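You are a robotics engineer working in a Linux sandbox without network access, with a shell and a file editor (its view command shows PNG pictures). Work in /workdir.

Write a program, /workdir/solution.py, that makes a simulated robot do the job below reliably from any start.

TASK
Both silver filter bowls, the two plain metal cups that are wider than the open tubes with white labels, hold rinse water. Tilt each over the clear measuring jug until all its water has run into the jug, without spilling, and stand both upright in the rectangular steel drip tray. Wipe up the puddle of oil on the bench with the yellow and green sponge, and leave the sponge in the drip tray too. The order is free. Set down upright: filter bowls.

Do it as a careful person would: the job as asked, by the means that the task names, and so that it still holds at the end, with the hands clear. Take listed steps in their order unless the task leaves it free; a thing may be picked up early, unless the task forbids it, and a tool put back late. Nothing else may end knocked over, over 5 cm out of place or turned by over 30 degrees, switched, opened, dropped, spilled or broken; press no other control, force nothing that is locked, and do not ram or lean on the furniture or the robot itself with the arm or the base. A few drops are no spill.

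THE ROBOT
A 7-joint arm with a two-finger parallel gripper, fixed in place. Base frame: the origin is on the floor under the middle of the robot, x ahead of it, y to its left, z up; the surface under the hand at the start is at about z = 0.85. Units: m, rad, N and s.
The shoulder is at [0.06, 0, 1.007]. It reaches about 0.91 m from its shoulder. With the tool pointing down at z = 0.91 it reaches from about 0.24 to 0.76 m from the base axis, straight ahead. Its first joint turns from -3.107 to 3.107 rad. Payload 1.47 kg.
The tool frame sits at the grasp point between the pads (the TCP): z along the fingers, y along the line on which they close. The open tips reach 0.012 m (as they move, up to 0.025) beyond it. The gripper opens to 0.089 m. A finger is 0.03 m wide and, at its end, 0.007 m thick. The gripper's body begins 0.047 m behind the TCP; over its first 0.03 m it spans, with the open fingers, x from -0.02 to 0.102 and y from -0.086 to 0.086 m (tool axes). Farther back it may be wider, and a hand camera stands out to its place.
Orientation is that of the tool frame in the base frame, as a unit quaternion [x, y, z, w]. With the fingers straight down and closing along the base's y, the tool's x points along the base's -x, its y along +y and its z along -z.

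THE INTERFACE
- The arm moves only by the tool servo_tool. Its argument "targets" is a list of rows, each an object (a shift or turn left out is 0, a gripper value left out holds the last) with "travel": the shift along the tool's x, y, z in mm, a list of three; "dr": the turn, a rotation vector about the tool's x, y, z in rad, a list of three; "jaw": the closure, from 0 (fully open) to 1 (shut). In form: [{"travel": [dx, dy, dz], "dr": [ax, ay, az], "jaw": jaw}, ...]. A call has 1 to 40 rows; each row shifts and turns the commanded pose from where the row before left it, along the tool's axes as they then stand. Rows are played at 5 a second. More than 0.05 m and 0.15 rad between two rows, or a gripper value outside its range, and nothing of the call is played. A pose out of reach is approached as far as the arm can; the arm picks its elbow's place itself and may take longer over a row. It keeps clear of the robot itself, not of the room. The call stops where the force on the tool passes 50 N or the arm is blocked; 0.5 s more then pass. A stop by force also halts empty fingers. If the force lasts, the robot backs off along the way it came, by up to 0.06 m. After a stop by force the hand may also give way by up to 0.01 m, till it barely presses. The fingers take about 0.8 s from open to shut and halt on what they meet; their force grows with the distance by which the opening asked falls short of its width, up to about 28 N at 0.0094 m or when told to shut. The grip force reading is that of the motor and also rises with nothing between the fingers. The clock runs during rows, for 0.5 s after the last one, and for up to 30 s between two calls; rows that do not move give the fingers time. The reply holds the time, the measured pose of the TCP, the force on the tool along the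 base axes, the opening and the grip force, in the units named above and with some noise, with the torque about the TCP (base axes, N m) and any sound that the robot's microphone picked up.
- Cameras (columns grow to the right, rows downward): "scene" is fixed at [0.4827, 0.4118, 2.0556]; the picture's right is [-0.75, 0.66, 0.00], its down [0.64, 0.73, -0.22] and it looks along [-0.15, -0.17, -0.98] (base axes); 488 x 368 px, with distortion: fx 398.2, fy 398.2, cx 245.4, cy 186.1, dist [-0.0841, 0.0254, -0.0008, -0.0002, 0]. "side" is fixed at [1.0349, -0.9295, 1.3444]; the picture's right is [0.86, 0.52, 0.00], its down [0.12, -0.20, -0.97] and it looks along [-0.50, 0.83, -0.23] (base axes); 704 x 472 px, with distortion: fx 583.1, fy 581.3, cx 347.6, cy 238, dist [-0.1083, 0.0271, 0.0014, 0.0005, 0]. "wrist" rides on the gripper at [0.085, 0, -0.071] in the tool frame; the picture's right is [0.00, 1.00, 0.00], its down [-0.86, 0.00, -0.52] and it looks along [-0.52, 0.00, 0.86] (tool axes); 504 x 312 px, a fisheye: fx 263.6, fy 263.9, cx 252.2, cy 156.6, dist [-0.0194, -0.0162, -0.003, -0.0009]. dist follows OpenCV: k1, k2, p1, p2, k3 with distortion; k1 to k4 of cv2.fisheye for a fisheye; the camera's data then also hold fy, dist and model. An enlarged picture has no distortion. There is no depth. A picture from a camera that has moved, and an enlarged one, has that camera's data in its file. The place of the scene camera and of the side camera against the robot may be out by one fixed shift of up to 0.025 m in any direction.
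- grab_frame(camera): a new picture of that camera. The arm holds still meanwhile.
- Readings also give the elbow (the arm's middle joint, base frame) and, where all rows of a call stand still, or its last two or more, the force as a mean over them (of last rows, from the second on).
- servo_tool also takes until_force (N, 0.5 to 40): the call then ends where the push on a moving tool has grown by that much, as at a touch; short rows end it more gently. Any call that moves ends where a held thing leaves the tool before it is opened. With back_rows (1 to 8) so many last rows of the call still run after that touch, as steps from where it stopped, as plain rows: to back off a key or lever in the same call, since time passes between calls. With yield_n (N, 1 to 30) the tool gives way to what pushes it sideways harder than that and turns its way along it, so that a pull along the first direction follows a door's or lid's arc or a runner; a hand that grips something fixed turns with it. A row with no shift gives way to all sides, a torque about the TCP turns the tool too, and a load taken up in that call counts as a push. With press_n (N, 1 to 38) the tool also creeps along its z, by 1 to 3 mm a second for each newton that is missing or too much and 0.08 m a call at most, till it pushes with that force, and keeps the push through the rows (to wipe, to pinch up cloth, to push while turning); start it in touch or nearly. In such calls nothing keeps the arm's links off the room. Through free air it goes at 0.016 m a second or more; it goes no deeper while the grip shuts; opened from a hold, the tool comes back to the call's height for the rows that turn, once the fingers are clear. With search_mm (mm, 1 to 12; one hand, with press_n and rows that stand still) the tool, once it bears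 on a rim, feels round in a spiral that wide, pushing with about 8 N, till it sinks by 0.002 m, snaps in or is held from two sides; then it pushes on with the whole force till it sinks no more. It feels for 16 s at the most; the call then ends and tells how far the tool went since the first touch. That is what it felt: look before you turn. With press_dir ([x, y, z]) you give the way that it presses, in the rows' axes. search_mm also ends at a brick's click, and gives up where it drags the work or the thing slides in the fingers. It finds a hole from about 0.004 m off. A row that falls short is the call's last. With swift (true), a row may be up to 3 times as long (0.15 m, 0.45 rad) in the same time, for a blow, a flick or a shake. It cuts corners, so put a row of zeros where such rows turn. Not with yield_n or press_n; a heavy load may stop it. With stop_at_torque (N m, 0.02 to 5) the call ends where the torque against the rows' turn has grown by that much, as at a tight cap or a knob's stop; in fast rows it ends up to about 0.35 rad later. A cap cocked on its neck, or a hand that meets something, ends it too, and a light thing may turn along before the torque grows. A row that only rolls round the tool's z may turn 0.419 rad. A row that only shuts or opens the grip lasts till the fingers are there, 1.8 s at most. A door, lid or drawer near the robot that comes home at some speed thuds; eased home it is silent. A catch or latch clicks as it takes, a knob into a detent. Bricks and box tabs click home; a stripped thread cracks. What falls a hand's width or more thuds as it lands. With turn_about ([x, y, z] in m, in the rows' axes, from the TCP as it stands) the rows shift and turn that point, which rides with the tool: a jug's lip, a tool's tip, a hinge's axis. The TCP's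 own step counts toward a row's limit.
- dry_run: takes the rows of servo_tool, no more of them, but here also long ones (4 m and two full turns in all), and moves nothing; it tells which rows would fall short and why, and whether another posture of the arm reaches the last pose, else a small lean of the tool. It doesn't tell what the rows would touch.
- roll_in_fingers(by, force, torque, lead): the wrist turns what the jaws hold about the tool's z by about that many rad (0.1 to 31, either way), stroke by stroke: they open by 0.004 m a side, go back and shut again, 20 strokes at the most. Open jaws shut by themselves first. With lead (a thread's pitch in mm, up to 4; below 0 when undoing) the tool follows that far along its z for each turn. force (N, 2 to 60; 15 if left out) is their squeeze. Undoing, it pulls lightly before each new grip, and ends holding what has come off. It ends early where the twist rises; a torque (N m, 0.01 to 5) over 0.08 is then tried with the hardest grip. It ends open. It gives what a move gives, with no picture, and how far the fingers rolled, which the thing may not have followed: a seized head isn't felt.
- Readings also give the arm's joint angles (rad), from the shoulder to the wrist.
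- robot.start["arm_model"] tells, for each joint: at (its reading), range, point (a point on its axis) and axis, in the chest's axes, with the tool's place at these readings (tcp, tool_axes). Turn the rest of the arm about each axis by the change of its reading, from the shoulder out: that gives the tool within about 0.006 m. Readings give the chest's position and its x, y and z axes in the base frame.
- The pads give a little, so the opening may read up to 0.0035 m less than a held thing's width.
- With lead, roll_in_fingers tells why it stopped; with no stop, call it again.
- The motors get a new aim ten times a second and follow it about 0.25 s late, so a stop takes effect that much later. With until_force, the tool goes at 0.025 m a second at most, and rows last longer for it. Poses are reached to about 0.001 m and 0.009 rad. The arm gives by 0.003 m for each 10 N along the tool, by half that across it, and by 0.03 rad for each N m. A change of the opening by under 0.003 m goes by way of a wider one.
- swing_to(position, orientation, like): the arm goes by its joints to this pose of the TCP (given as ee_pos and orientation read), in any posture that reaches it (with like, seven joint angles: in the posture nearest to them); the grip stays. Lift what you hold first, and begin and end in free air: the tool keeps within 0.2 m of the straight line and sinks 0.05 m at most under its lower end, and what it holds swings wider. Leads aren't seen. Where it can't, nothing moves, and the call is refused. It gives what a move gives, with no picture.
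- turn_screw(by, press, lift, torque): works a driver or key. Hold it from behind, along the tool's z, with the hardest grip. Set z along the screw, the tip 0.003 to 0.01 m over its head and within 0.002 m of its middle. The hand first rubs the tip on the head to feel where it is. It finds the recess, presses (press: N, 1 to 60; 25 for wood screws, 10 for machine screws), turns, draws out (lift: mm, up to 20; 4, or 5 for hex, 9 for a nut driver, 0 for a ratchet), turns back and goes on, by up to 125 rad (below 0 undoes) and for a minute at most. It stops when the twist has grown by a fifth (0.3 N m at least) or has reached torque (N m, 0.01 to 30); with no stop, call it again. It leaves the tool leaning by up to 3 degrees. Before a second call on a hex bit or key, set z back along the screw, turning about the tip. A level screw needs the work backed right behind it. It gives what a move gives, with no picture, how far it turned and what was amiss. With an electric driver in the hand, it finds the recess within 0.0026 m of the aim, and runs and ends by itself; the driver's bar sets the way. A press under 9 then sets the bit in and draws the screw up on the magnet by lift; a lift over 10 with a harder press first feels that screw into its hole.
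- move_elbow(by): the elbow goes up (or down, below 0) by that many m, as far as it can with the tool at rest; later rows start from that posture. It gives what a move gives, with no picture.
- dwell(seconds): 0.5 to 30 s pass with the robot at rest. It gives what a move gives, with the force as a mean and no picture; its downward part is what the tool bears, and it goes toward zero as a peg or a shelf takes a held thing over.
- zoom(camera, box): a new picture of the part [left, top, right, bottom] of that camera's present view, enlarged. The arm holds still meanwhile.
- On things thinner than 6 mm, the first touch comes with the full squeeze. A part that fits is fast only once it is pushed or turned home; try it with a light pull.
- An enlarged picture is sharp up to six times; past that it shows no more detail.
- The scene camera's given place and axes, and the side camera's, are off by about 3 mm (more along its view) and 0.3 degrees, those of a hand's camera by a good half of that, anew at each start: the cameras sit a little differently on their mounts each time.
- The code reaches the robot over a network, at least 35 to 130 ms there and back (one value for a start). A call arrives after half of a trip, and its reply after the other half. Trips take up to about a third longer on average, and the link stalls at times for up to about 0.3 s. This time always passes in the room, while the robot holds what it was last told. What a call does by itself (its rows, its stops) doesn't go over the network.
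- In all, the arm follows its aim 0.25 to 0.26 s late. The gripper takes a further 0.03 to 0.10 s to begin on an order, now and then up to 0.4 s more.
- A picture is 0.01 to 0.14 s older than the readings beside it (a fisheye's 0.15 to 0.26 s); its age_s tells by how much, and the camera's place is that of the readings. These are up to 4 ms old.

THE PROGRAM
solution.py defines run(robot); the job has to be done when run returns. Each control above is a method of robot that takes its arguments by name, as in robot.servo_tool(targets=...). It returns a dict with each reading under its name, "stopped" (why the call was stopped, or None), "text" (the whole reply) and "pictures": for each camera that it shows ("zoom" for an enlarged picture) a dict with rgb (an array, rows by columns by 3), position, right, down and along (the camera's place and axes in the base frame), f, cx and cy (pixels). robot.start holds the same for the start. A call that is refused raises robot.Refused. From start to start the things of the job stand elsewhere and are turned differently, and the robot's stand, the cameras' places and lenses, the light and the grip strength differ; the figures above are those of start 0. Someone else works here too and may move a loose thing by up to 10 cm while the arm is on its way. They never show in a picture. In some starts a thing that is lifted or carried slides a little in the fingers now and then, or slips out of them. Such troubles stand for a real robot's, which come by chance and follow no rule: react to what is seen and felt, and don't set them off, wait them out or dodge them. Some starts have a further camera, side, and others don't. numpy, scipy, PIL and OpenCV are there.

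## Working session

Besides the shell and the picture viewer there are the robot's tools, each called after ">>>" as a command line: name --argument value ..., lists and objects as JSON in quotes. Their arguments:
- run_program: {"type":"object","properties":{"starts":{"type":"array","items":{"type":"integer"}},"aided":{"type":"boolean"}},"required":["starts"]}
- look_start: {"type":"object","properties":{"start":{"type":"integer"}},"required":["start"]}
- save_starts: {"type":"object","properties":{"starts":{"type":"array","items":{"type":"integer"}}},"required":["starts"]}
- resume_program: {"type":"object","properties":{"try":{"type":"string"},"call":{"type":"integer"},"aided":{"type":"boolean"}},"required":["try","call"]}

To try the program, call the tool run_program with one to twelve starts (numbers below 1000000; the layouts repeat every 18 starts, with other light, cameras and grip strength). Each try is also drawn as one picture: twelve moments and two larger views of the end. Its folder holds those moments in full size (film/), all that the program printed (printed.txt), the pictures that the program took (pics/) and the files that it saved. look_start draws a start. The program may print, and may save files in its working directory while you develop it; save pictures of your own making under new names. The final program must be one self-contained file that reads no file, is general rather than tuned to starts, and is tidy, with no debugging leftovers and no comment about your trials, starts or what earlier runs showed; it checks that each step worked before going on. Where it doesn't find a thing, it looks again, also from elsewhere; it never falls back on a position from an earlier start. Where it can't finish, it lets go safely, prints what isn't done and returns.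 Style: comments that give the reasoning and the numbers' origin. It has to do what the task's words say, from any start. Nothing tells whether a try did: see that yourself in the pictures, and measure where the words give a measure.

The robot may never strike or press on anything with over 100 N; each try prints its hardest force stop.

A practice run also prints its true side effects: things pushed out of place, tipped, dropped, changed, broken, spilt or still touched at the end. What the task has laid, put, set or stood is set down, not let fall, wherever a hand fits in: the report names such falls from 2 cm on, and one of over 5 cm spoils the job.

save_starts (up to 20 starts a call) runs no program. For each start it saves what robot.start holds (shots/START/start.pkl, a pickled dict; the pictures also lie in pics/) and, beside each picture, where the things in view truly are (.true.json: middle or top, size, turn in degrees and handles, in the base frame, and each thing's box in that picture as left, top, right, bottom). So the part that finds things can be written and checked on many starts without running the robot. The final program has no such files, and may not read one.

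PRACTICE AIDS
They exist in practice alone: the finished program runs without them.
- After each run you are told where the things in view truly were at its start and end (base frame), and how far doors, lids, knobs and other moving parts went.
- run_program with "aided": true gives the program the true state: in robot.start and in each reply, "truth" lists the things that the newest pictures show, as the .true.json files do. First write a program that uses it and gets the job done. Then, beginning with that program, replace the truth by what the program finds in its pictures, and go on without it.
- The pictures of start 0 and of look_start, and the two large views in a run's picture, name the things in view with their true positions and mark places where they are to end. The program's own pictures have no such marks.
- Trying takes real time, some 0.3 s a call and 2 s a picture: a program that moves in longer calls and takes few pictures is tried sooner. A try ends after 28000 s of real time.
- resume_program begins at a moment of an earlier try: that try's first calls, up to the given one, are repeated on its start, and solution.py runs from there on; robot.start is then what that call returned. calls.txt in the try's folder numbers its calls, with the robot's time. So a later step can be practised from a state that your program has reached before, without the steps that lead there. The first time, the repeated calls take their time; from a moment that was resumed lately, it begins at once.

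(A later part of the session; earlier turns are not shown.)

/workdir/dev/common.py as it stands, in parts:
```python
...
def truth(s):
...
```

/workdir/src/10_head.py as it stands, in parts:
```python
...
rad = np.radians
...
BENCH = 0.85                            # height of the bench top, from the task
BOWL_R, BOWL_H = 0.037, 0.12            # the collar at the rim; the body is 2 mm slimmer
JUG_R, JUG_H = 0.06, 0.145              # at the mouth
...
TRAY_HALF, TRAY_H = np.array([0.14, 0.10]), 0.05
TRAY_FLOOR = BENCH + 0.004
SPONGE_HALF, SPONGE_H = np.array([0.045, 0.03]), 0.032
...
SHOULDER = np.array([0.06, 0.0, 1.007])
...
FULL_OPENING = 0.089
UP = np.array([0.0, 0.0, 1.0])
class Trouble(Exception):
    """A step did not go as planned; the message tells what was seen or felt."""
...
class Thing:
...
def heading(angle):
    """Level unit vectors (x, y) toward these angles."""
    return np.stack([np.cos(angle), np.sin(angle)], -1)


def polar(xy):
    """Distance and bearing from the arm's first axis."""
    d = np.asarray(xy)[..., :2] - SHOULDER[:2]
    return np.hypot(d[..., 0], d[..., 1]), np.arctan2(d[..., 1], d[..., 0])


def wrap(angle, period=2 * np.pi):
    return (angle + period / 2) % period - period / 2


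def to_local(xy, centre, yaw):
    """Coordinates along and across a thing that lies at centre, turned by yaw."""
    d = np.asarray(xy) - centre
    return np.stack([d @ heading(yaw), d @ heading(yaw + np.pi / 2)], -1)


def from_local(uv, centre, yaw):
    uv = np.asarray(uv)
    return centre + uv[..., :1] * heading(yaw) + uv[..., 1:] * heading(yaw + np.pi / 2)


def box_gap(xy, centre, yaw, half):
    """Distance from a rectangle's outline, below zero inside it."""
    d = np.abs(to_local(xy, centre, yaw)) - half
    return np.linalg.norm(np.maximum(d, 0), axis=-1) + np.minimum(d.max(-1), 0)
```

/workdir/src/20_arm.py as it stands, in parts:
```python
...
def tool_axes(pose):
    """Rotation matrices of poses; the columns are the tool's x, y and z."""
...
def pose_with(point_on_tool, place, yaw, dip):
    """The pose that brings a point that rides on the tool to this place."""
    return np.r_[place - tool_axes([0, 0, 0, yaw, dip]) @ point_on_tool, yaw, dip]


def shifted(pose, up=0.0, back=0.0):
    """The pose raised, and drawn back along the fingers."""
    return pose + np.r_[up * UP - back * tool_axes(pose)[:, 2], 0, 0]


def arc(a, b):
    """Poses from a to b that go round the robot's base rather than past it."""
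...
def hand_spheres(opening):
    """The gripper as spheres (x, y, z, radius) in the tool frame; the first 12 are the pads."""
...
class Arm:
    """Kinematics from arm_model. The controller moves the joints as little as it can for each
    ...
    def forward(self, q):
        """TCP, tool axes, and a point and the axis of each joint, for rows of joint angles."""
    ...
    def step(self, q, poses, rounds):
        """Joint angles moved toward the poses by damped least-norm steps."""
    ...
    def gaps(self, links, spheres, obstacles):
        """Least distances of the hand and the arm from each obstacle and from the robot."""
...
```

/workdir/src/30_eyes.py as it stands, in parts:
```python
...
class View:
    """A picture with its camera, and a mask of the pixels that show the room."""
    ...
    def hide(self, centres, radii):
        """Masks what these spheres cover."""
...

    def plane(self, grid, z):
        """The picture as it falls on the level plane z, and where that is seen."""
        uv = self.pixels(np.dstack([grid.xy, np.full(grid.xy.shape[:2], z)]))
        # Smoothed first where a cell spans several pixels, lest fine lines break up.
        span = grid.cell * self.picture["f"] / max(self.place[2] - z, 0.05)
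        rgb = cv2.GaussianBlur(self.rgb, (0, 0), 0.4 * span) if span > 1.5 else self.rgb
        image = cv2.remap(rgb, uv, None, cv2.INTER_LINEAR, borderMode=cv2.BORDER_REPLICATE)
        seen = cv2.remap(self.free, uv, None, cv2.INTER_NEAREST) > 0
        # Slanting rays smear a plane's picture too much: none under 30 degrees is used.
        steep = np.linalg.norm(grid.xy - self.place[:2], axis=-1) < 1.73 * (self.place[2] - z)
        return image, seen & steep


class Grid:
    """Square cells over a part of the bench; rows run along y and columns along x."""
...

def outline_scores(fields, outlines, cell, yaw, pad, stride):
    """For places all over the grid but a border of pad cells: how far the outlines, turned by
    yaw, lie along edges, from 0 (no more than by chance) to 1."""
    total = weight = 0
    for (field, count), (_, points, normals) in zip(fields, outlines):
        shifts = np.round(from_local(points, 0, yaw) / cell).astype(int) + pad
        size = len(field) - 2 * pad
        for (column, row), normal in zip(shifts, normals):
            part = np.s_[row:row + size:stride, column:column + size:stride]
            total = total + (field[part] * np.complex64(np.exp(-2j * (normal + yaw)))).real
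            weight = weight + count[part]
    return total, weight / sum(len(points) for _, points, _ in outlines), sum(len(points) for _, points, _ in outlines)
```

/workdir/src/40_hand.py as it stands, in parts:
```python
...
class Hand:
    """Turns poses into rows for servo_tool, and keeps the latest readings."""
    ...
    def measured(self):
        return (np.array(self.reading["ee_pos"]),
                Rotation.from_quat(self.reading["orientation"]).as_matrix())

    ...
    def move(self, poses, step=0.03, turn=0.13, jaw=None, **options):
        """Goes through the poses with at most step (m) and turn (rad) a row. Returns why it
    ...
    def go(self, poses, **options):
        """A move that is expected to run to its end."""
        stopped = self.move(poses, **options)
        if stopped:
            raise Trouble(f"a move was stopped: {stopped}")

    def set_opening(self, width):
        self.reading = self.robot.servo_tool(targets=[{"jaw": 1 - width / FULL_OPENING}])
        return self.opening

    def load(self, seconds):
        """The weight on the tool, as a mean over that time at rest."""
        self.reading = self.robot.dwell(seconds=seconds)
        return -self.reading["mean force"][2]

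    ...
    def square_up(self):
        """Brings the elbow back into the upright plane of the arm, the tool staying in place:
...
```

View /workdir/dev/m.png

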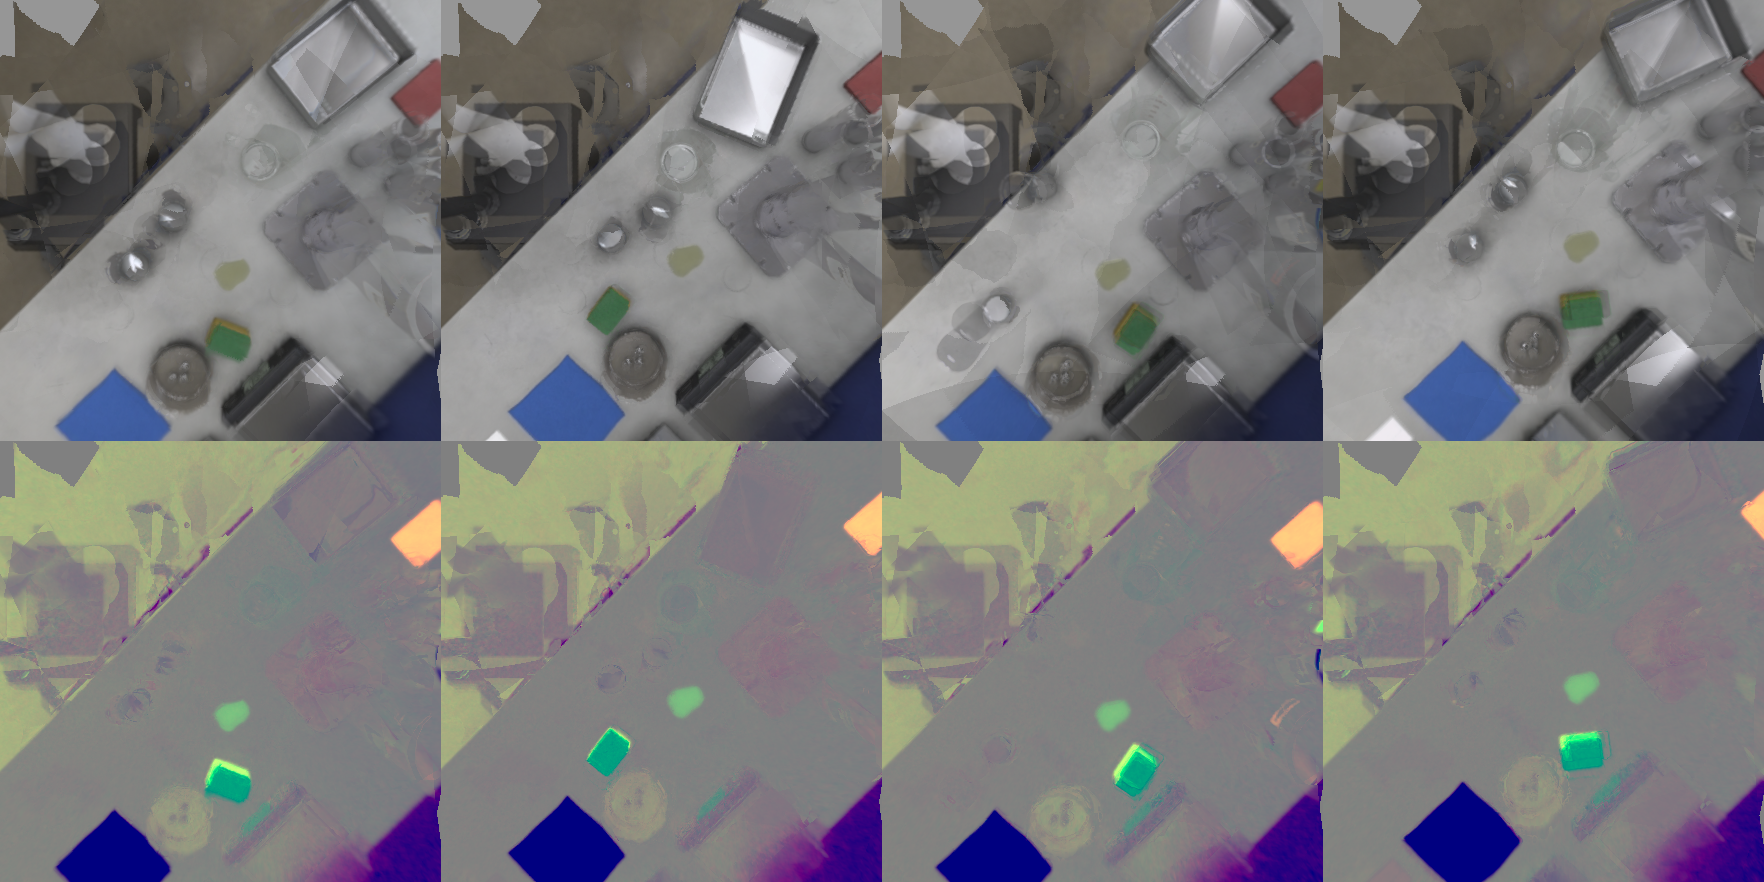

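```bash
cd /workdir/src; python3 - <<'E'
s=open('30_eyes.py').read()
s=s[:s.index('def outline_scores')]
open('30_eyes.py','w').write(s)
E
cat > 35_colour.py <<'E'
# ---------------------------------------------------------------- finding things by colour

def tints(views, grid, z):
    """How much yellower, redder and lighter than the bench each cell of the plane z is, as
    logarithms of ratios. The median over the views drops glints and things in the way."""
    layers = []
    for view in views:
        image, seen = view.plane(grid, z)
        layers.append(np.where(seen[..., None], np.log(image + 4) - view.bench_colour(), np.inf))
    layers = np.sort(layers, axis=0)
    count = np.isfinite(layers[..., 0]).sum(0)
    middle = np.take_along_axis(layers, (np.maximum(count - 1, 0) // 2)[None, ..., None], 0)[0]
    red, green, blue = np.moveaxis(np.where(count[..., None] > 0, middle, 0), -1, 0)
    return (red + green) / 2 - blue, red - green, (red + green) / 2, count > 0


def blobs(mask):
    labels, count = ndimage.label(mask)
    return [labels == k for k in range(1, count + 1)]


def find_sponge(views, grid):
    """The sponge by its green top, which has about 1.7 times as much green as red."""
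    yellower, redder, _, _ = tints(views, grid, BENCH + SPONGE_H - 0.002)
    green = ndimage.binary_opening((redder < -0.22) & (yellower > -0.1), iterations=2)
    best = None
    for blob in blobs(green):
        centre, sides, angle = cv2.minAreaRect(grid.xy[blob].astype(np.float32))
        yaw = rad(angle) + (np.pi / 2 if sides[1] > sides[0] else 0)
        score = 1 - np.abs(np.sort(sides)[::-1] / (2 * SPONGE_HALF) - 1).max()
        if score > 0.6 and (best is None or score > best.score):
            best = Thing("sponge", np.array(centre), wrap(yaw, np.pi), score)
    return best


def find_oil(views, grid):
    """Places with oil. It is about 0.35 yellower than the bench and no redder; the floor and
    the sponge's side are redder, and neither lies amid bare bench."""
    yellower, redder, lighter, seen = tints(views, grid, BENCH)
    yellower, redder = (cv2.blur(t.astype(np.float32), (3, 3)) for t in (yellower, redder))
    oily = (yellower > 0.1) & (yellower < 0.7) & (np.abs(redder) < 0.06) & (lighter > -0.45)
    bare = (np.abs(yellower) < 0.1) & (np.abs(redder) < 0.05) & (lighter > -0.45)
    oil = np.zeros_like(oily)
    for blob in blobs(ndimage.binary_opening(oily)):
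        around = ndimage.binary_dilation(blob, iterations=round(0.012 / grid.cell))
        around &= ~ndimage.binary_dilation(blob, iterations=round(0.004 / grid.cell)) & seen
        if blob.sum() * grid.cell ** 2 > 3e-5 and around.any() and bare[around].mean() > 0.7:
            oil |= blob
    return grid.xy[oil]


E
python3 - <<'E'
s=open('/workdir/src/30_eyes.py').read()
s=s.replace('''    def plane(self, grid, z):''','''    def bench_colour(self):
        """The logarithm of the bench's colour in this picture: that of its light grey parts."""
        colours = np.log(self.rgb[::3, ::3][self.free[::3, ::3] > 0] + 4)
        grey = colours[(np.ptp(colours, axis=1) < 0.25) & (colours.max(1) < np.log(245))]
        grey = grey if len(grey) > 100 else colours
        return np.median(grey[grey.mean(1) >= np.percentile(grey.mean(1), 60)], axis=0)

    def plane(self, grid, z):''')
open('/workdir/src/30_eyes.py','w').write(s)
E
cat > 50_job.py <<'E'
# ---------------------------------------------------------------- the job

CRUISE = 1.125      # TCP height at which a held bowl's foot passes 4 cm over the jug
INNER_ZONE = 0.5    # within this radius the arm reaches that height with any dip

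# A bowl is taken from the side, the fingers dipping by 30 degrees, 37 mm under its rim and with
# its axis 10 mm ahead of the TCP. So the pads lie below the collar, the rim stays 6 mm off the
# palm, the hand passes over the tray's wall, and the camera looks into the bowl.
GRIP_DIP = rad(30)
BOWL_WEIGHT = 2.35  # of an empty one, as the force sensor gives it

# The pour, forward over the far lip. For each tilt (degrees): how far the lip is ahead of the
# jug's axis and how high over its rim. The bowl's wall and the camera stay 15 mm off the rim.
POUR = np.array([[30, -0.08, 0.128], [44, 0.0, 0.078], [60, 0.0, 0.051], [75, -0.008, 0.032],
                 [90, -0.015, 0.022], [110, -0.015, 0.026]])

SPONGE_GRIP = 0.046     # squeezed to this from 0.06, the foam is held with about 7 N
SPONGE_TIP = 0.0235     # how far the tips then reach beyond the TCP


@dataclass
class Hold:
    """How a bowl sits in the hand: its rim's middle in the tool frame, and the tool's dip at
    which it is upright."""
    rim: np.ndarray
    dip: float

    @property
    def up(self):
        return np.array([np.cos(self.dip), 0, -np.sin(self.dip)])

    @property
    def lip(self):
        return self.rim + BOWL_R * np.array([np.sin(self.dip), 0, np.cos(self.dip)])

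    def spheres(self):
        depths = np.array([[0.025], [0.06], [0.09]])
        return np.c_[self.rim - depths * self.up, [BOWL_R] * 3]

    def standing(self, xy, floor, yaw):
        """The pose in which the bowl stands upright there."""
        return pose_with(self.rim, np.r_[xy, floor + BOWL_H], yaw, self.dip)

    def pouring(self, jug, yaw, degrees):
        ahead, above = (np.interp(degrees, POUR[:, 0], POUR[:, k]) for k in (1, 2))
        place = np.r_[jug.xy + ahead * heading(yaw), BENCH + JUG_H + above]
        return pose_with(self.lip, place, yaw, self.dip + rad(degrees))


FRESH_HOLD = Hold(0.037 * np.array([np.cos(GRIP_DIP), 0, -np.sin(GRIP_DIP)]) + [0, 0, 0.01],
                  GRIP_DIP)


def gate(pose, height=CRUISE):
    """The pose at cruising height from which this one is approached."""
    radius, bearing = polar(pose)
    return np.r_[SHOULDER[:2] + min(radius, INNER_ZONE) * heading(bearing), height, pose[3:]]


def headings_at(xy, step):
    """Yaws all round, counted from the place's bearing as the last joint's range is."""
    return polar(xy)[1] + rad(np.arange(-165, 166, step))


def in_tray(thing, tray):
    return box_gap(thing.xy, tray.xy, tray.yaw, TRAY_HALF) < -0.015


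def sponge_pose(xy, floor, yaw, dip):
    """The pose that holds a sponge lying there, the pads' lowest corner 10 mm over the floor."""
    height = floor + 0.01 + 0.015 * abs(np.cos(dip))
    return pose_with([0, 0, SPONGE_TIP - 0.004 * abs(np.cos(dip))], np.r_[xy, height], yaw, dip)


def sponge_spheres(dip):
    """The held sponge as spheres in the tool frame."""
    pose = sponge_pose([0, 0], 0, 0, dip)
    centres = np.array([(x, y, 0.016) for x in (-0.032, 0, 0.032) for y in (-0.016, 0.016)])
    return np.c_[(centres - pose[:3]) @ tool_axes(pose), [0.017] * 6]


class Job:
    def __init__(self, robot):
        self.robot, self.hand = robot, Hand(robot)
        self.things, self.oil = [], np.zeros((0, 2))
        self.hold = None            # a Hold while a bowl is in the hand
        self.sponge_dip = None      # the tool's dip at which the held sponge lies flat

    # ------------------------------------------------------------ helpers

    def all(self, kind):
        return [t for t in self.things if t.kind == kind]

    def without(self, thing):
        return [t for t in self.things if t is not thing]

    def held_spheres(self):
        if self.hold:
            return self.hold.spheres()
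        return np.zeros((0, 4)) if self.sponge_dip is None else sponge_spheres(self.sponge_dip)

    def route(self, poses):
        """The path from the present pose, round the base, through these poses."""
        return [self.hand.pose] + arc(self.hand.pose, poses[0]) + list(poses[1:])

    def rate(self, options, things=None, opening=None):
        """The cost of each option, a list of poses, with what the hand holds."""
        spheres = np.r_[hand_spheres(opening or self.hand.opening), self.held_spheres()]
        things = self.things if things is None else things
        return self.hand.rate([self.route(poses) for poses in options], things, spheres)

    def choose(self, options, purpose, extra=0, **how):
        """The index of the cheapest option."""
        costs = self.rate(options, **how) + extra
        if not np.isfinite(costs.min()):
            raise Trouble(f"there is no clear way to {purpose}")
        return int(costs.argmin())

    def travel(self, pose):
        # 0.1 m/s with a bowl: a sudden stop then raises the water by some 6 mm only.
        speed = dict(step=0.02, turn=0.1) if self.hold else dict(step=0.04, turn=0.14)
        self.hand.go(arc(self.hand.pose, pose), **speed)

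    # ------------------------------------------------------------ the bowls

    def take_bowl(self, bowls):
        def way(bowl, yaw):
            grasp = FRESH_HOLD.standing(bowl.xy, BENCH, yaw)
            near = shifted(grasp, back=0.07)
            return [gate(near), shifted(near, up=0.08), near, grasp, shifted(grasp, up=0.14),
                    gate(grasp)]

        plans = []
        for bowl in bowls:
            yaws = headings_at(bowl.xy, 15)
            costs = self.rate([way(bowl, yaw) for yaw in yaws], self.without(bowl), FULL_OPENING)
            plans += [(cost, bowl, yaw) for cost, yaw in zip(costs, yaws)]
        cost, bowl, yaw = min(plans, key=lambda plan: plan[0])
        if not np.isfinite(cost):
            raise Trouble("there is no clear way to take a bowl")
        self.hand.set_opening(FULL_OPENING)
        self.travel(way(bowl, yaw)[0])
        for stage in (1, 2, 3):
            self.recheck(bowl)
            self.hand.go([way(bowl, yaw)[stage]], step=0.015)
        self.recheck(bowl, within=0.006)
        if not 0.064 < self.hand.set_opening(0) < 0.078:
            raise Trouble(f"the fingers closed to {self.hand.opening} m, not on a bowl")
        self.hold, self.things = FRESH_HOLD, self.without(bowl)
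        self.hand.go(way(bowl, yaw)[4:], step=0.015)
        self.check_hold()

    def pour(self):
        jug, tilts = self.all("jug")[0], POUR[:, 0]
        yaws = headings_at(jug.xy, 15)
        options = []
        for yaw in yaws:
            poses = [self.hold.pouring(jug, yaw, tilt) for tilt in tilts]
            options.append([np.r_[poses[0][:2], CRUISE, yaw, self.hold.dip]] + poses)
        best = self.choose(options, "pour")
        self.travel(options[best][0])
        self.hand.go([options[best][1]], step=0.015, turn=0.07)
        self.recheck(jug)
        self.check_hold()
        before = self.hand.load(3)

        def tilt(*degrees, **speed):
            self.hand.go([self.hold.pouring(jug, yaws[best], d) for d in degrees], **speed)

        # One sweep of 25 degrees a second: a slow trickle clings to the bowl's wall and drips
        # off its foot, outside the jug.
        tilt(37, 44, step=0.015)
        tilt(*np.linspace(49, tilts[-1], 13), step=0.045)
        self.hand.load(3)
        after = self.hand.load(3)
        print(f"poured about {100 * (before - after):.0f} ml; the bowl weighs {after:.2f} N")
        self.check_hold()
        tilt(*np.linspace(tilts[-1], tilts[0], 13)[1:], step=0.045)
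        self.hand.go([options[best][0]])

    def bowl_spots(self, tray):
        """Places in the tray for the held bowl, and for each the room that it leaves. The spot
        nearest to the robot is kept for the sponge, whose grip reaches less far."""
        room = TRAY_HALF - BOWL_R - 0.015
        local = [(u, v) for u in np.linspace(-1, 1, 9) for v in np.linspace(-1, 1, 5)]
        spots = from_local(room * local, tray.xy, tray.yaw)
        taken = [t for t in self.all("bowl") + self.all("sponge") if in_tray(t, tray)]
        places = [t.xy for t in taken]
        if not any(t.kind == "sponge" for t in taken):
            places.append(spots[polar(spots)[0].argmin()])
        spacing = np.linalg.norm(spots[:, None] - np.array(places), axis=-1).min(1)
        if any(not in_tray(t, tray) for t in self.all("bowl")):
            # The other bowl comes later, so its place must be left free and nearer.
            apart = np.linalg.norm(spots[:, None] - spots, axis=-1)
            nearer = polar(spots)[0][None] < polar(spots)[0][:, None] + 0.02
            spacing = np.minimum(spacing, (np.minimum(apart, spacing) * nearer).max(1))
        order = np.argsort(-spacing)[:8]
        return spots[order], spacing[order]

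    def stand_bowl(self):
        tray = self.all("tray")[0]
        self.look_at(tray)
        self.check_hold()

        def way(xy, yaw):
            down = self.hold.standing(xy, TRAY_FLOOR, yaw)
            away = shifted(down, back=0.075)
            return [gate(down), shifted(down, up=0.15), shifted(down, up=0.012), down, away,
                    shifted(away, up=0.1), gate(away)]

        spots, spacing = self.bowl_spots(tray)
        choices = [(k, yaw) for k, xy in enumerate(spots) for yaw in headings_at(xy, 15)[5:-5]]
        extra = np.array([-40 * spacing[k] for k, _ in choices])
        options = [way(spots[k], yaw)[:4] for k, yaw in choices]
        k, yaw = choices[self.choose(options, "the tray", extra, opening=FULL_OPENING)]
        poses = way(spots[k], yaw)
        self.travel(poses[0])
        self.hand.go(poses[1:2], step=0.02)
        self.check_hold()
        self.hand.go(poses[2:3], step=0.015)
        self.touch_down(shifted(poses[3], up=-0.008), 3)
        self.hand.set_opening(FULL_OPENING)
        self.hold, bowl = None, Thing("bowl", spots[k])
        self.things.append(bowl)
        self.hand.go([shifted(self.hand.pose, back=0.075)], step=0.012)
        self.recheck(bowl)
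        self.hand.go(poses[5:])

    def touch_down(self, lowest, force):
        """Lowers what is held till it is felt to bear."""
        stopped = self.hand.move([lowest], step=0.003, until_force=force)
        if not stopped or "as much as was asked" not in stopped:
            raise Trouble(f"no touch was felt on the way down: {stopped}")

    # ------------------------------------------------------------ the sponge

    def take_sponge(self):
        sponge = self.all("sponge")[0]
        opening = 0.076     # 8 mm to spare on each side
        _, bearing = polar(sponge.xy)

        def way(turn, dip, lift):
            yaw = bearing + wrap(sponge.yaw + turn - bearing)
            grasp = sponge_pose(sponge.xy, BENCH, yaw, dip)
            high = shifted(grasp, up=0.16)
            high[:2] += (0.16 - lift) * (gate(grasp)[:2] - grasp[:2]) / 0.25
            return [gate(grasp), high, shifted(grasp, up=min(lift, 0.06)), grasp]

        # Leaning by 20 degrees, the hand later reaches some 8 cm farther into the tray.
        choices = [(half + rad(skew), rad(dip), lift) for half in (0, np.pi)
                   for skew in (0, -12, 12) for dip in (70, 55, 85) for lift in (0.16, 0.1, 0.04)]
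        extra = np.array([3 * abs(wrap(turn, np.pi)) + 3 * abs(dip - rad(70)) - 2 * lift
                          for turn, dip, lift in choices])
        choice = choices[self.choose([way(*c) for c in choices], "take the sponge", extra,
                                     things=self.without(sponge), opening=opening)]
        self.hand.set_opening(opening)
        self.travel(way(*choice)[0])
        self.hand.go([way(*choice)[1]])
        for stage in (2, 3):
            self.recheck(sponge)
            self.hand.go([way(*choice)[stage]], step=0.012)
        self.hand.set_opening(SPONGE_GRIP)
        self.sponge_dip, self.things = choice[1], self.without(sponge)
        self.hand.go(way(*choice)[2::-1], step=0.02)
        self.check_sponge()

    def strokes(self, oil, yaw, sideways, overrun):
        """Where the sponge's middle goes to cover the oil, back and forth in lanes."""
        way = yaw + sideways * np.pi / 2
        local = to_local(oil, 0, way)
        low, high = local.min(0), local.max(0)
        middle, half = (low + high) / 2, (high - low) / 2
        length = max(half[0] + overrun, 0.03)
        # Counting on the sponge's sole but for 15 mm at either edge.
        spread = max(half[1] - (SPONGE_HALF[0 if sideways else 1] - 0.015), 0.004)
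        lanes = spread * np.array([0, -1, 1, 0])
        corners = [(length * end * (-1) ** k, lane) for k, lane in enumerate(lanes)
                   for end in (-1, 1)]
        return from_local(middle + corners, 0, way)

    def wipe(self, oil):
        dip = self.sponge_dip
        options, extra = [], []
        for yaw in headings_at(oil.mean(0), 15):
            for sideways in (1, 0):
                for overrun in (0.025, 0.005, -0.012):
                    poses = [sponge_pose(xy, BENCH, yaw, dip)
                             for xy in self.strokes(oil, yaw, sideways, overrun)]
                    options.append([gate(poses[0]), shifted(poses[0], up=0.15)] + poses
                                   + [shifted(poses[-1], up=0.15), gate(poses[-1])])
                    extra.append(-25 * overrun - 0.5 * sideways)
        poses = options[self.choose(options, "wipe", np.array(extra))]
        self.travel(poses[0])
        self.hand.go([poses[1], shifted(poses[2], up=0.015)], step=0.02)
        self.check_sponge()
        self.touch_down(shifted(poses[2], up=-0.007), 3)
        down = (self.hand.axes.T @ -UP).tolist()
        for pose in poses[3:-2]:
            self.hand.go([np.r_[pose[:2], self.hand.pose[2], pose[3:]]], step=0.008, press_n=4,
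                         press_dir=down)
        self.hand.go(poses[-2:], step=0.02)
        self.check_sponge()

    def lay_sponge(self):
        tray = self.all("tray")[0]
        self.look_at(tray)
        local = [(u, v) for u in np.linspace(-1, 1, 7) for v in np.linspace(-1, 1, 5)]
        spots = from_local((TRAY_HALF - 0.055) * local, tray.xy, tray.yaw)
        others = [t.xy for t in self.all("bowl")] or [tray.xy + 1]
        spacing = np.linalg.norm(spots[:, None] - np.array(others), axis=-1).min(1)
        spots = spots[np.argsort(polar(spots)[0] - 3 * np.minimum(spacing, 0.13))[:8]]
        options = []
        for xy in spots:
            _, bearing = polar(xy)
            for turn in rad(np.arange(0, 360, 15)):
                yaw = bearing + wrap(tray.yaw + turn - bearing)
                down = sponge_pose(xy, TRAY_FLOOR, yaw, self.sponge_dip)
                for lift in (0.16, 0.07):
                    options.append([gate(down), shifted(down, up=lift), down])
        poses = options[self.choose(options, "lay the sponge in the tray", opening=0.07)]
        self.travel(poses[0])
        self.hand.go([poses[1], shifted(poses[2], up=0.015)], step=0.02)
        self.touch_down(shifted(poses[2], up=-0.007), 2)
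        self.hand.set_opening(0.07)
        self.sponge_dip = None
        self.hand.go(poses[1::-1], step=0.02)

    # ------------------------------------------------------------ looking

    def view(self):
        """A picture from the hand's camera, the fingers and what they hold masked."""
        self.hand.load(0.5)     # the picture is 0.25 s old, so the arm must have come to rest
        view = View(self.robot.grab_frame(camera="wrist")["pictures"]["wrist"])
        spheres = np.r_[hand_spheres(self.hand.opening)[:18], self.held_spheres()]
        place, axes = self.hand.measured()
        view.hide(place + spheres[:, :3] @ axes.T, 1.4 * spheres[:, 3])
        return view

    def sweep(self):
        """Views of all that the arm can reach, each place from several sides."""
        bearings = rad([-15, 15, 45, 75])
        if polar(self.hand.pose)[1] > bearings.mean():
            bearings = bearings[::-1]
        views = []
        for k, bearing in enumerate(bearings):
            for dip in rad([72, 45])[::(-1) ** k]:
                self.travel(np.r_[SHOULDER[:2] + 0.42 * heading(bearing), 1.24, bearing, dip])
                if not views:
                    self.hand.square_up()
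                views.append(self.view())
        return views

    def look_at(self, thing):
        """Brings the thing into the free upper part of the picture, and measures it anew."""
        radius, bearing = polar(thing.xy)
        dip = self.hold.dip + rad(25) if self.hold else rad(60)
        self.travel(np.r_[SHOULDER[:2] + (radius - 0.17) * heading(bearing), 1.15, bearing, dip])
        self.recheck(thing)
        if self.hold:
            self.hand.go([np.r_[self.hand.pose[:4], self.hold.dip]])

E
cd ../dev; cat > aided.py <<'E'

import pickle
NAMES={'filter bowl':'bowl','measuring jug':'jug','drip tray':'tray','sponge':'sponge','filter housing':'housing','metal sleeve':'tube','steel parts dish':'dish'}
def from_truth(t):
    k=NAMES.get(t['name'])
    if not k: return None
    xy=np.array(t.get('centre',t.get('top'))[:2]);yaw=None
    if k in('jug','tray'): yaw=rad(t['yaw'])
    if k=='sponge':
        if 'corners' not in t: return None
        c=np.array(t['corners'])[:,:2];e=max([c[1]-c[0],c[2]-c[1]],key=np.linalg.norm);yaw=np.arctan2(e[1],e[0])
    return Thing(k,xy,yaw)
class Spy:
    def __init__(s,robot): s.robot=robot;s.start=robot.start;s.Refused=robot.Refused;s.truth=[];s.n=0
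    def __getattr__(s,name):
        def call(**k):
            r=getattr(s.robot,name)(**k);s.n+=1
            if 'truth' in r: s.truth=r['truth']
            if 'ee_pos' in r:
                ex=[l for l in r['text'].split('\n') if not l.startswith(('clock','ee_pos','orient','force','mean force','wrist_t','opening','grip_f','joint','elbow','chest','stopped in row'))]
                if ex or (r['stopped'] and 'as much' not in r['stopped']): print('#',s.n,name,r['clock'],r['ee_pos'],r['opening'],r['stopped'],ex)
            return r
        return call
class Aided(Job):
    def __init__(s,robot):
        super().__init__(Spy(robot));s.rec=[]
    def shot(s,tag):
        v=s.view();s.rec.append(dict(tag=tag,pic=v.picture,free=v.free,truth=s.robot.truth,reading={k:x for k,x in s.hand.reading.items() if k not in('pictures','truth')},n=s.robot.n));return v
    def survey(s):
        views=[];s.things=[];orig=s.view
        def view():
            s.view=orig;v=s.shot('sweep');s.view=view
            for t in map(from_truth,s.robot.truth):
                if t and not any(o.kind==t.kind and np.linalg.norm(o.xy-t.xy)<0.02 for o in s.things): s.things.append(t)
            return v
        s.view=view;views=s.sweep();s.view=orig
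        s.oil=find_oil(views,Grid((0.45,0.15),0.55,0.003));print('oil',len(s.oil),s.oil.mean(0) if len(s.oil) else '')
    def recheck(s,thing,within=0.02):
        s.shot('check '+thing.kind)
        c=[t for t in map(from_truth,s.robot.truth) if t and t.kind==thing.kind]
        t=min(c,key=lambda t:np.linalg.norm(t.xy-thing.xy),default=None)
        if t is None: print('no truth for',thing.kind);return
        d=np.linalg.norm(t.xy-thing.xy)
        if d>0.004: print('MOVED',thing.kind,thing.xy,t.xy,s.robot.n,s.hand.pose.round(3))
        if d>within: raise Trouble('moved')
        thing.xy=t.xy
    def check_hold(s):
        s.shot('hold');p,R=s.hand.measured()
        c=[t for t in s.robot.truth if t['name']=='filter bowl']
        t=min(c,key=lambda t:np.linalg.norm(np.array(t['centre'])-p),default=None)
        if t: print('hold',s.robot.n,((R.T@(t['centre']-p)-(s.hold.rim-0.06*s.hold.up))*1000).round(1),'tilt',t['tilt'],round(np.degrees(s.hand.pose[4]-s.hold.dip)),s.hand.opening)
    def check_sponge(s):
        s.shot('sponge');p,R=s.hand.measured()
        for t in s.robot.truth:
            if t['name']=='sponge': print('sponge',s.robot.n,((R.T@(t['centre']-p))*1000).round(1),s.hand.opening,s.hand.reading['grip_force'])
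    def run(s):
        _,b=polar(s.hand.pose);s.hand.pose[3]=b+wrap(s.hand.pose[3]-b)
        for k in range(6):
            try:
                s.survey();tray=s.all('tray')[0]
                bowls=[b for b in s.all('bowl') if not in_tray(b,tray)]
                if bowls: s.take_bowl(bowls);s.pour();s.stand_bowl()
                elif not in_tray(s.all('sponge')[0],tray): s.take_sponge();s.wipe(s.oil);s.lay_sponge()
                else: return
            except Trouble as e:
                print('TROUBLE',s.robot.n,e);s.shot('trouble')
                for t in s.robot.truth:
                    if t['name'] in('filter bowl','sponge'): print('  ',t['name'],t['centre'],t.get('tilt'))
                if s.hold or s.sponge_dip: return
                s.hand.go([shifted(s.hand.pose,back=0.05),gate(shifted(s.hand.pose,back=0.05))])
def run(robot):
    j=Aided(robot)
    try: j.run()
    finally: pickle.dump(j.rec,open('rec.pkl','wb'))
E
cat > offline.py <<'E'
import sys,time,common
exec(''.join(open(f'/workdir/src/{f}.py').read() for f in('10_head','20_arm','30_eyes','35_colour','40_hand','50_job'))+open('/workdir/dev/aided.py').read())
class Fake:
    class Refused(Exception): pass
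    def __init__(s,start):
        s.start=start;s.arm=Arm(start);s.q=np.array([start['joint angles']]);s.p=np.array(start['ee_pos']);s.R=Rotation.from_quat(start['orientation']).as_matrix();s.o=0.089;s.worst=1;s.job=None
    def read(s,stopped=None):
        p,R,_,_=s.arm.forward(s.q)
        return {'ee_pos':p[0].tolist(),'orientation':Rotation.from_matrix(R[0]).as_quat().tolist(),'joint angles':s.q[0].tolist(),'opening':s.o,'stopped':stopped,'mean force':[0,0,-2.35]}
    def servo_tool(s,targets,until_force=None,**k):
        for t in targets:
            if 'jaw' in t: s.o=max(0.089*(1-t['jaw']),0.0715 if t['jaw']==1 else 0)
            s.p=s.p+s.R@np.array(t.get('travel',[0,0,0]))/1000;s.R=s.R@Rotation.from_rotvec(t.get('dr',[0,0,0])).as_matrix()
            x,y,z=s.R.T;s.q=s.arm.step(s.q,np.r_[s.p,np.arctan2(y[0],-y[1]),np.arctan2(-z[2],x[2])][None],4)
            s.q=np.clip(s.q,s.arm.limits[:,0],s.arm.limits[:,1])
            g=s.arm.gaps(s.arm.forward(s.q),hand_spheres(s.o),[])[0];
            if g.min()<s.worst: s.worst=g.min();s.which=(g.argmin(),s.job.phase)
        return s.read('as much as was asked' if until_force else None)
    def dwell(s,seconds): return s.read()
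    def swing_to(s,position,like,orientation): s.q=np.array([like]);return s.read()
class Off(Job):
    phase=''
    def view(s): return None
    def recheck(s,*a,**k): pass
    def check_hold(s): pass
    def check_sponge(s): pass
    def choose(s,options,purpose,extra=0,**how):
        c=s.rate(options,**how);i=super().choose(options,purpose,extra,**how) if not np.isfinite(c.min()) else int((c+extra).argmin())
        s.log.append(f'{purpose.split()[0]}:{c[i]:.1f}/{np.isfinite(c).sum()}');return i
OFFS={0:(0,0),1:(0,0),2:(1,-1),3:(1,-1),4:(0,0),5:(0,-2),6:(2,-2),7:(2,-2),8:(1,-1)}
def world(n):
    T=[t for t in map(from_truth,common.truth(n)) if t]
    o=np.array(OFFS.get(n,(1,-1)))*0.0355
    T+=[Thing('housing',np.array([0.7,0.227])+o),Thing('dish',np.array([0.347,0.574])+o)]+[Thing('tube',np.array(p)+o) for p in([0.795,0.039],[0.901,0.018],[0.88,0.117])]
    g=Grid(np.array([0.473,0.333])+o,0.05,0.003).xy.reshape(-1,2);oil=g[np.linalg.norm(g-g.mean(0),axis=1)<0.04]
    return T,oil
def trial(n,T,oil):
    f=Fake(common.load(n));j=Off(f);f.job=j;j.things=T;j.log=[];t0=time.time()
    _,b=polar(j.hand.pose);j.hand.pose[3]=b+wrap(j.hand.pose[3]-b)
    def ph(name,*a): j.phase=name;getattr(j,name)(*a)
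    try:
        for k in range(2):
            ph('sweep');ph('take_bowl',[b for b in j.all('bowl') if not in_tray(b,j.all('tray')[0])]);j.log.append('a%d'%np.degrees(j.hand.pose[3]-polar(j.hand.pose)[1]));ph('pour');j.log.append('a%d'%np.degrees(j.hand.pose[3]-polar(j.hand.pose)[1]));ph('stand_bowl')
        ph('sweep');ph('take_sponge');j.log.append('dip%d'%round(np.degrees(j.sponge_dip)));ph('wipe',oil);ph('lay_sponge');ph('sweep');res='ok'
    except Trouble as e: res=f'FAIL {j.phase} {e}'
    sys.stdout.write(f"{n} {res} {' '.join(j.log)} self {f.worst:.3f} {f.which} {time.time()-t0:.0f}s\n");sys.stdout.flush()
print=lambda *a,**k:None
if __name__=='__main__':
    for n in map(int,sys.argv[1:]): trial(n,*world(n))
E
export OMP_NUM_THREADS=1; (python3 offline.py 0 1 2 3 4 5 6 7 8 > o1.txt 2>&1 &); python3 offline.py 9 10 11 12 13 14 15 16 17 > o2.txt 2>&1; sleep 10; cat o1.txt o2.txt | sed 's/np.int64//'
```

```text
0 FAIL lay_sponge there is no clear way to lay the sponge in the tray a-91 pour:2.2/8 a-111 the:0.4/73 a121 pour:2.2/6 a97 the:10.3/44 take:0.9/33 dip70 wipe:3.0/4 self -0.093 ((1), 'stand_bowl') 3s
1 FAIL lay_sponge there is no clear way to lay the sponge in the tray a61 pour:2.3/5 a91 the:0.4/39 a121 pour:2.3/4 a91 the:1.0/21 take:1.6/29 dip85 wipe:0.3/132 self 0.002 ((1), 'sweep') 3s
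2 FAIL take_bowl there is no clear way to take a bowl  self 0.002 ((1), 'sweep') 0s
3 FAIL take_bowl there is no clear way to take a bowl a-106 pour:2.2/6 a-95 the:2.2/77 self 0.002 ((1), 'sweep') 1s
4 FAIL lay_sponge there is no clear way to lay the sponge in the tray a91 pour:2.2/4 a75 the:0.4/36 a106 pour:2.3/4 a75 the:1.0/27 take:0.3/43 dip70 wipe:0.3/122 self 0.002 ((1), 'sweep') 4s
5 ok a150 pour:2.2/8 a122 the:2.2/41 a121 pour:2.3/5 a95 the:2.3/32 take:1.1/36 dip70 wipe:0.4/107 lay:3.4/10 self -0.009 ((1), 'sweep') 3s
6 FAIL lay_sponge there is no clear way to lay the sponge in the tray a121 pour:2.2/4 a90 the:0.4/27 a61 pour:2.2/4 a75 the:3.5/3 take:0.9/34 dip85 wipe:0.3/136 self 0.002 ((1), 'sweep') 3s
7 FAIL lay_sponge there is no clear way to lay the sponge in the tray a-106 pour:2.2/9 a-91 the:0.7/33 a61 pour:2.2/5 a75 the:0.9/28 take:1.2/32 dip70 wipe:0.3/105 self 0.002 ((1), 'sweep') 4s
8 FAIL take_bowl there is no clear way to take a bowl  self 0.014 ((1), 'sweep') 0s
9 FAIL take_bowl there is no clear way to take a bowl  self 0.002 ((1), 'sweep') 0s
10 FAIL lay_sponge there is no clear way to lay the sponge in the tray a61 pour:2.6/4 a104 the:2.1/35 a60 pour:2.3/4 a90 the:2.3/17 take:0.9/33 dip70 wipe:0.3/116 self 0.002 ((1), 'sweep') 3s
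11 FAIL stand_bowl a move was stopped: the arm fell short by 0.139 m and 0.64 rad a76 pour:2.2/5 a77 the:0.7/49 self -0.017 ((1), 'stand_bowl') 1s
12 FAIL take_sponge there is no clear way to take the sponge a121 pour:2.2/5 a90 the:2.2/47 a61 pour:2.2/5 a58 the:2.2/39 self 0.002 ((1), 'sweep') 1s
13 FAIL take_bowl there is no clear way to take a bowl a121 pour:2.2/5 a93 the:2.2/36 self 0.002 ((1), 'sweep') 1s
14 ok a76 pour:2.2/5 a75 the:2.5/52 a45 pour:2.2/5 a58 the:3.3/19 take:0.9/24 dip70 wipe:0.7/95 lay:6.6/2 self -0.027 ((1), 'stand_bowl') 3s
15 FAIL take_bowl there is no clear way to take a bowl  self 0.002 ((1), 'sweep') 0s
16 FAIL take_bowl there is no clear way to take a bowl a121 pour:2.3/5 a109 the:3.1/46 self -0.037 ((1), 'stand_bowl') 1s
17 ok a76 pour:2.3/8 a94 the:2.2/42 a61 pour:2.2/6 a79 the:2.2/40 take:3.2/9 dip70 wipe:0.3/121 lay:4.2/8 self 0.002 ((1), 'sweep') 4s
```

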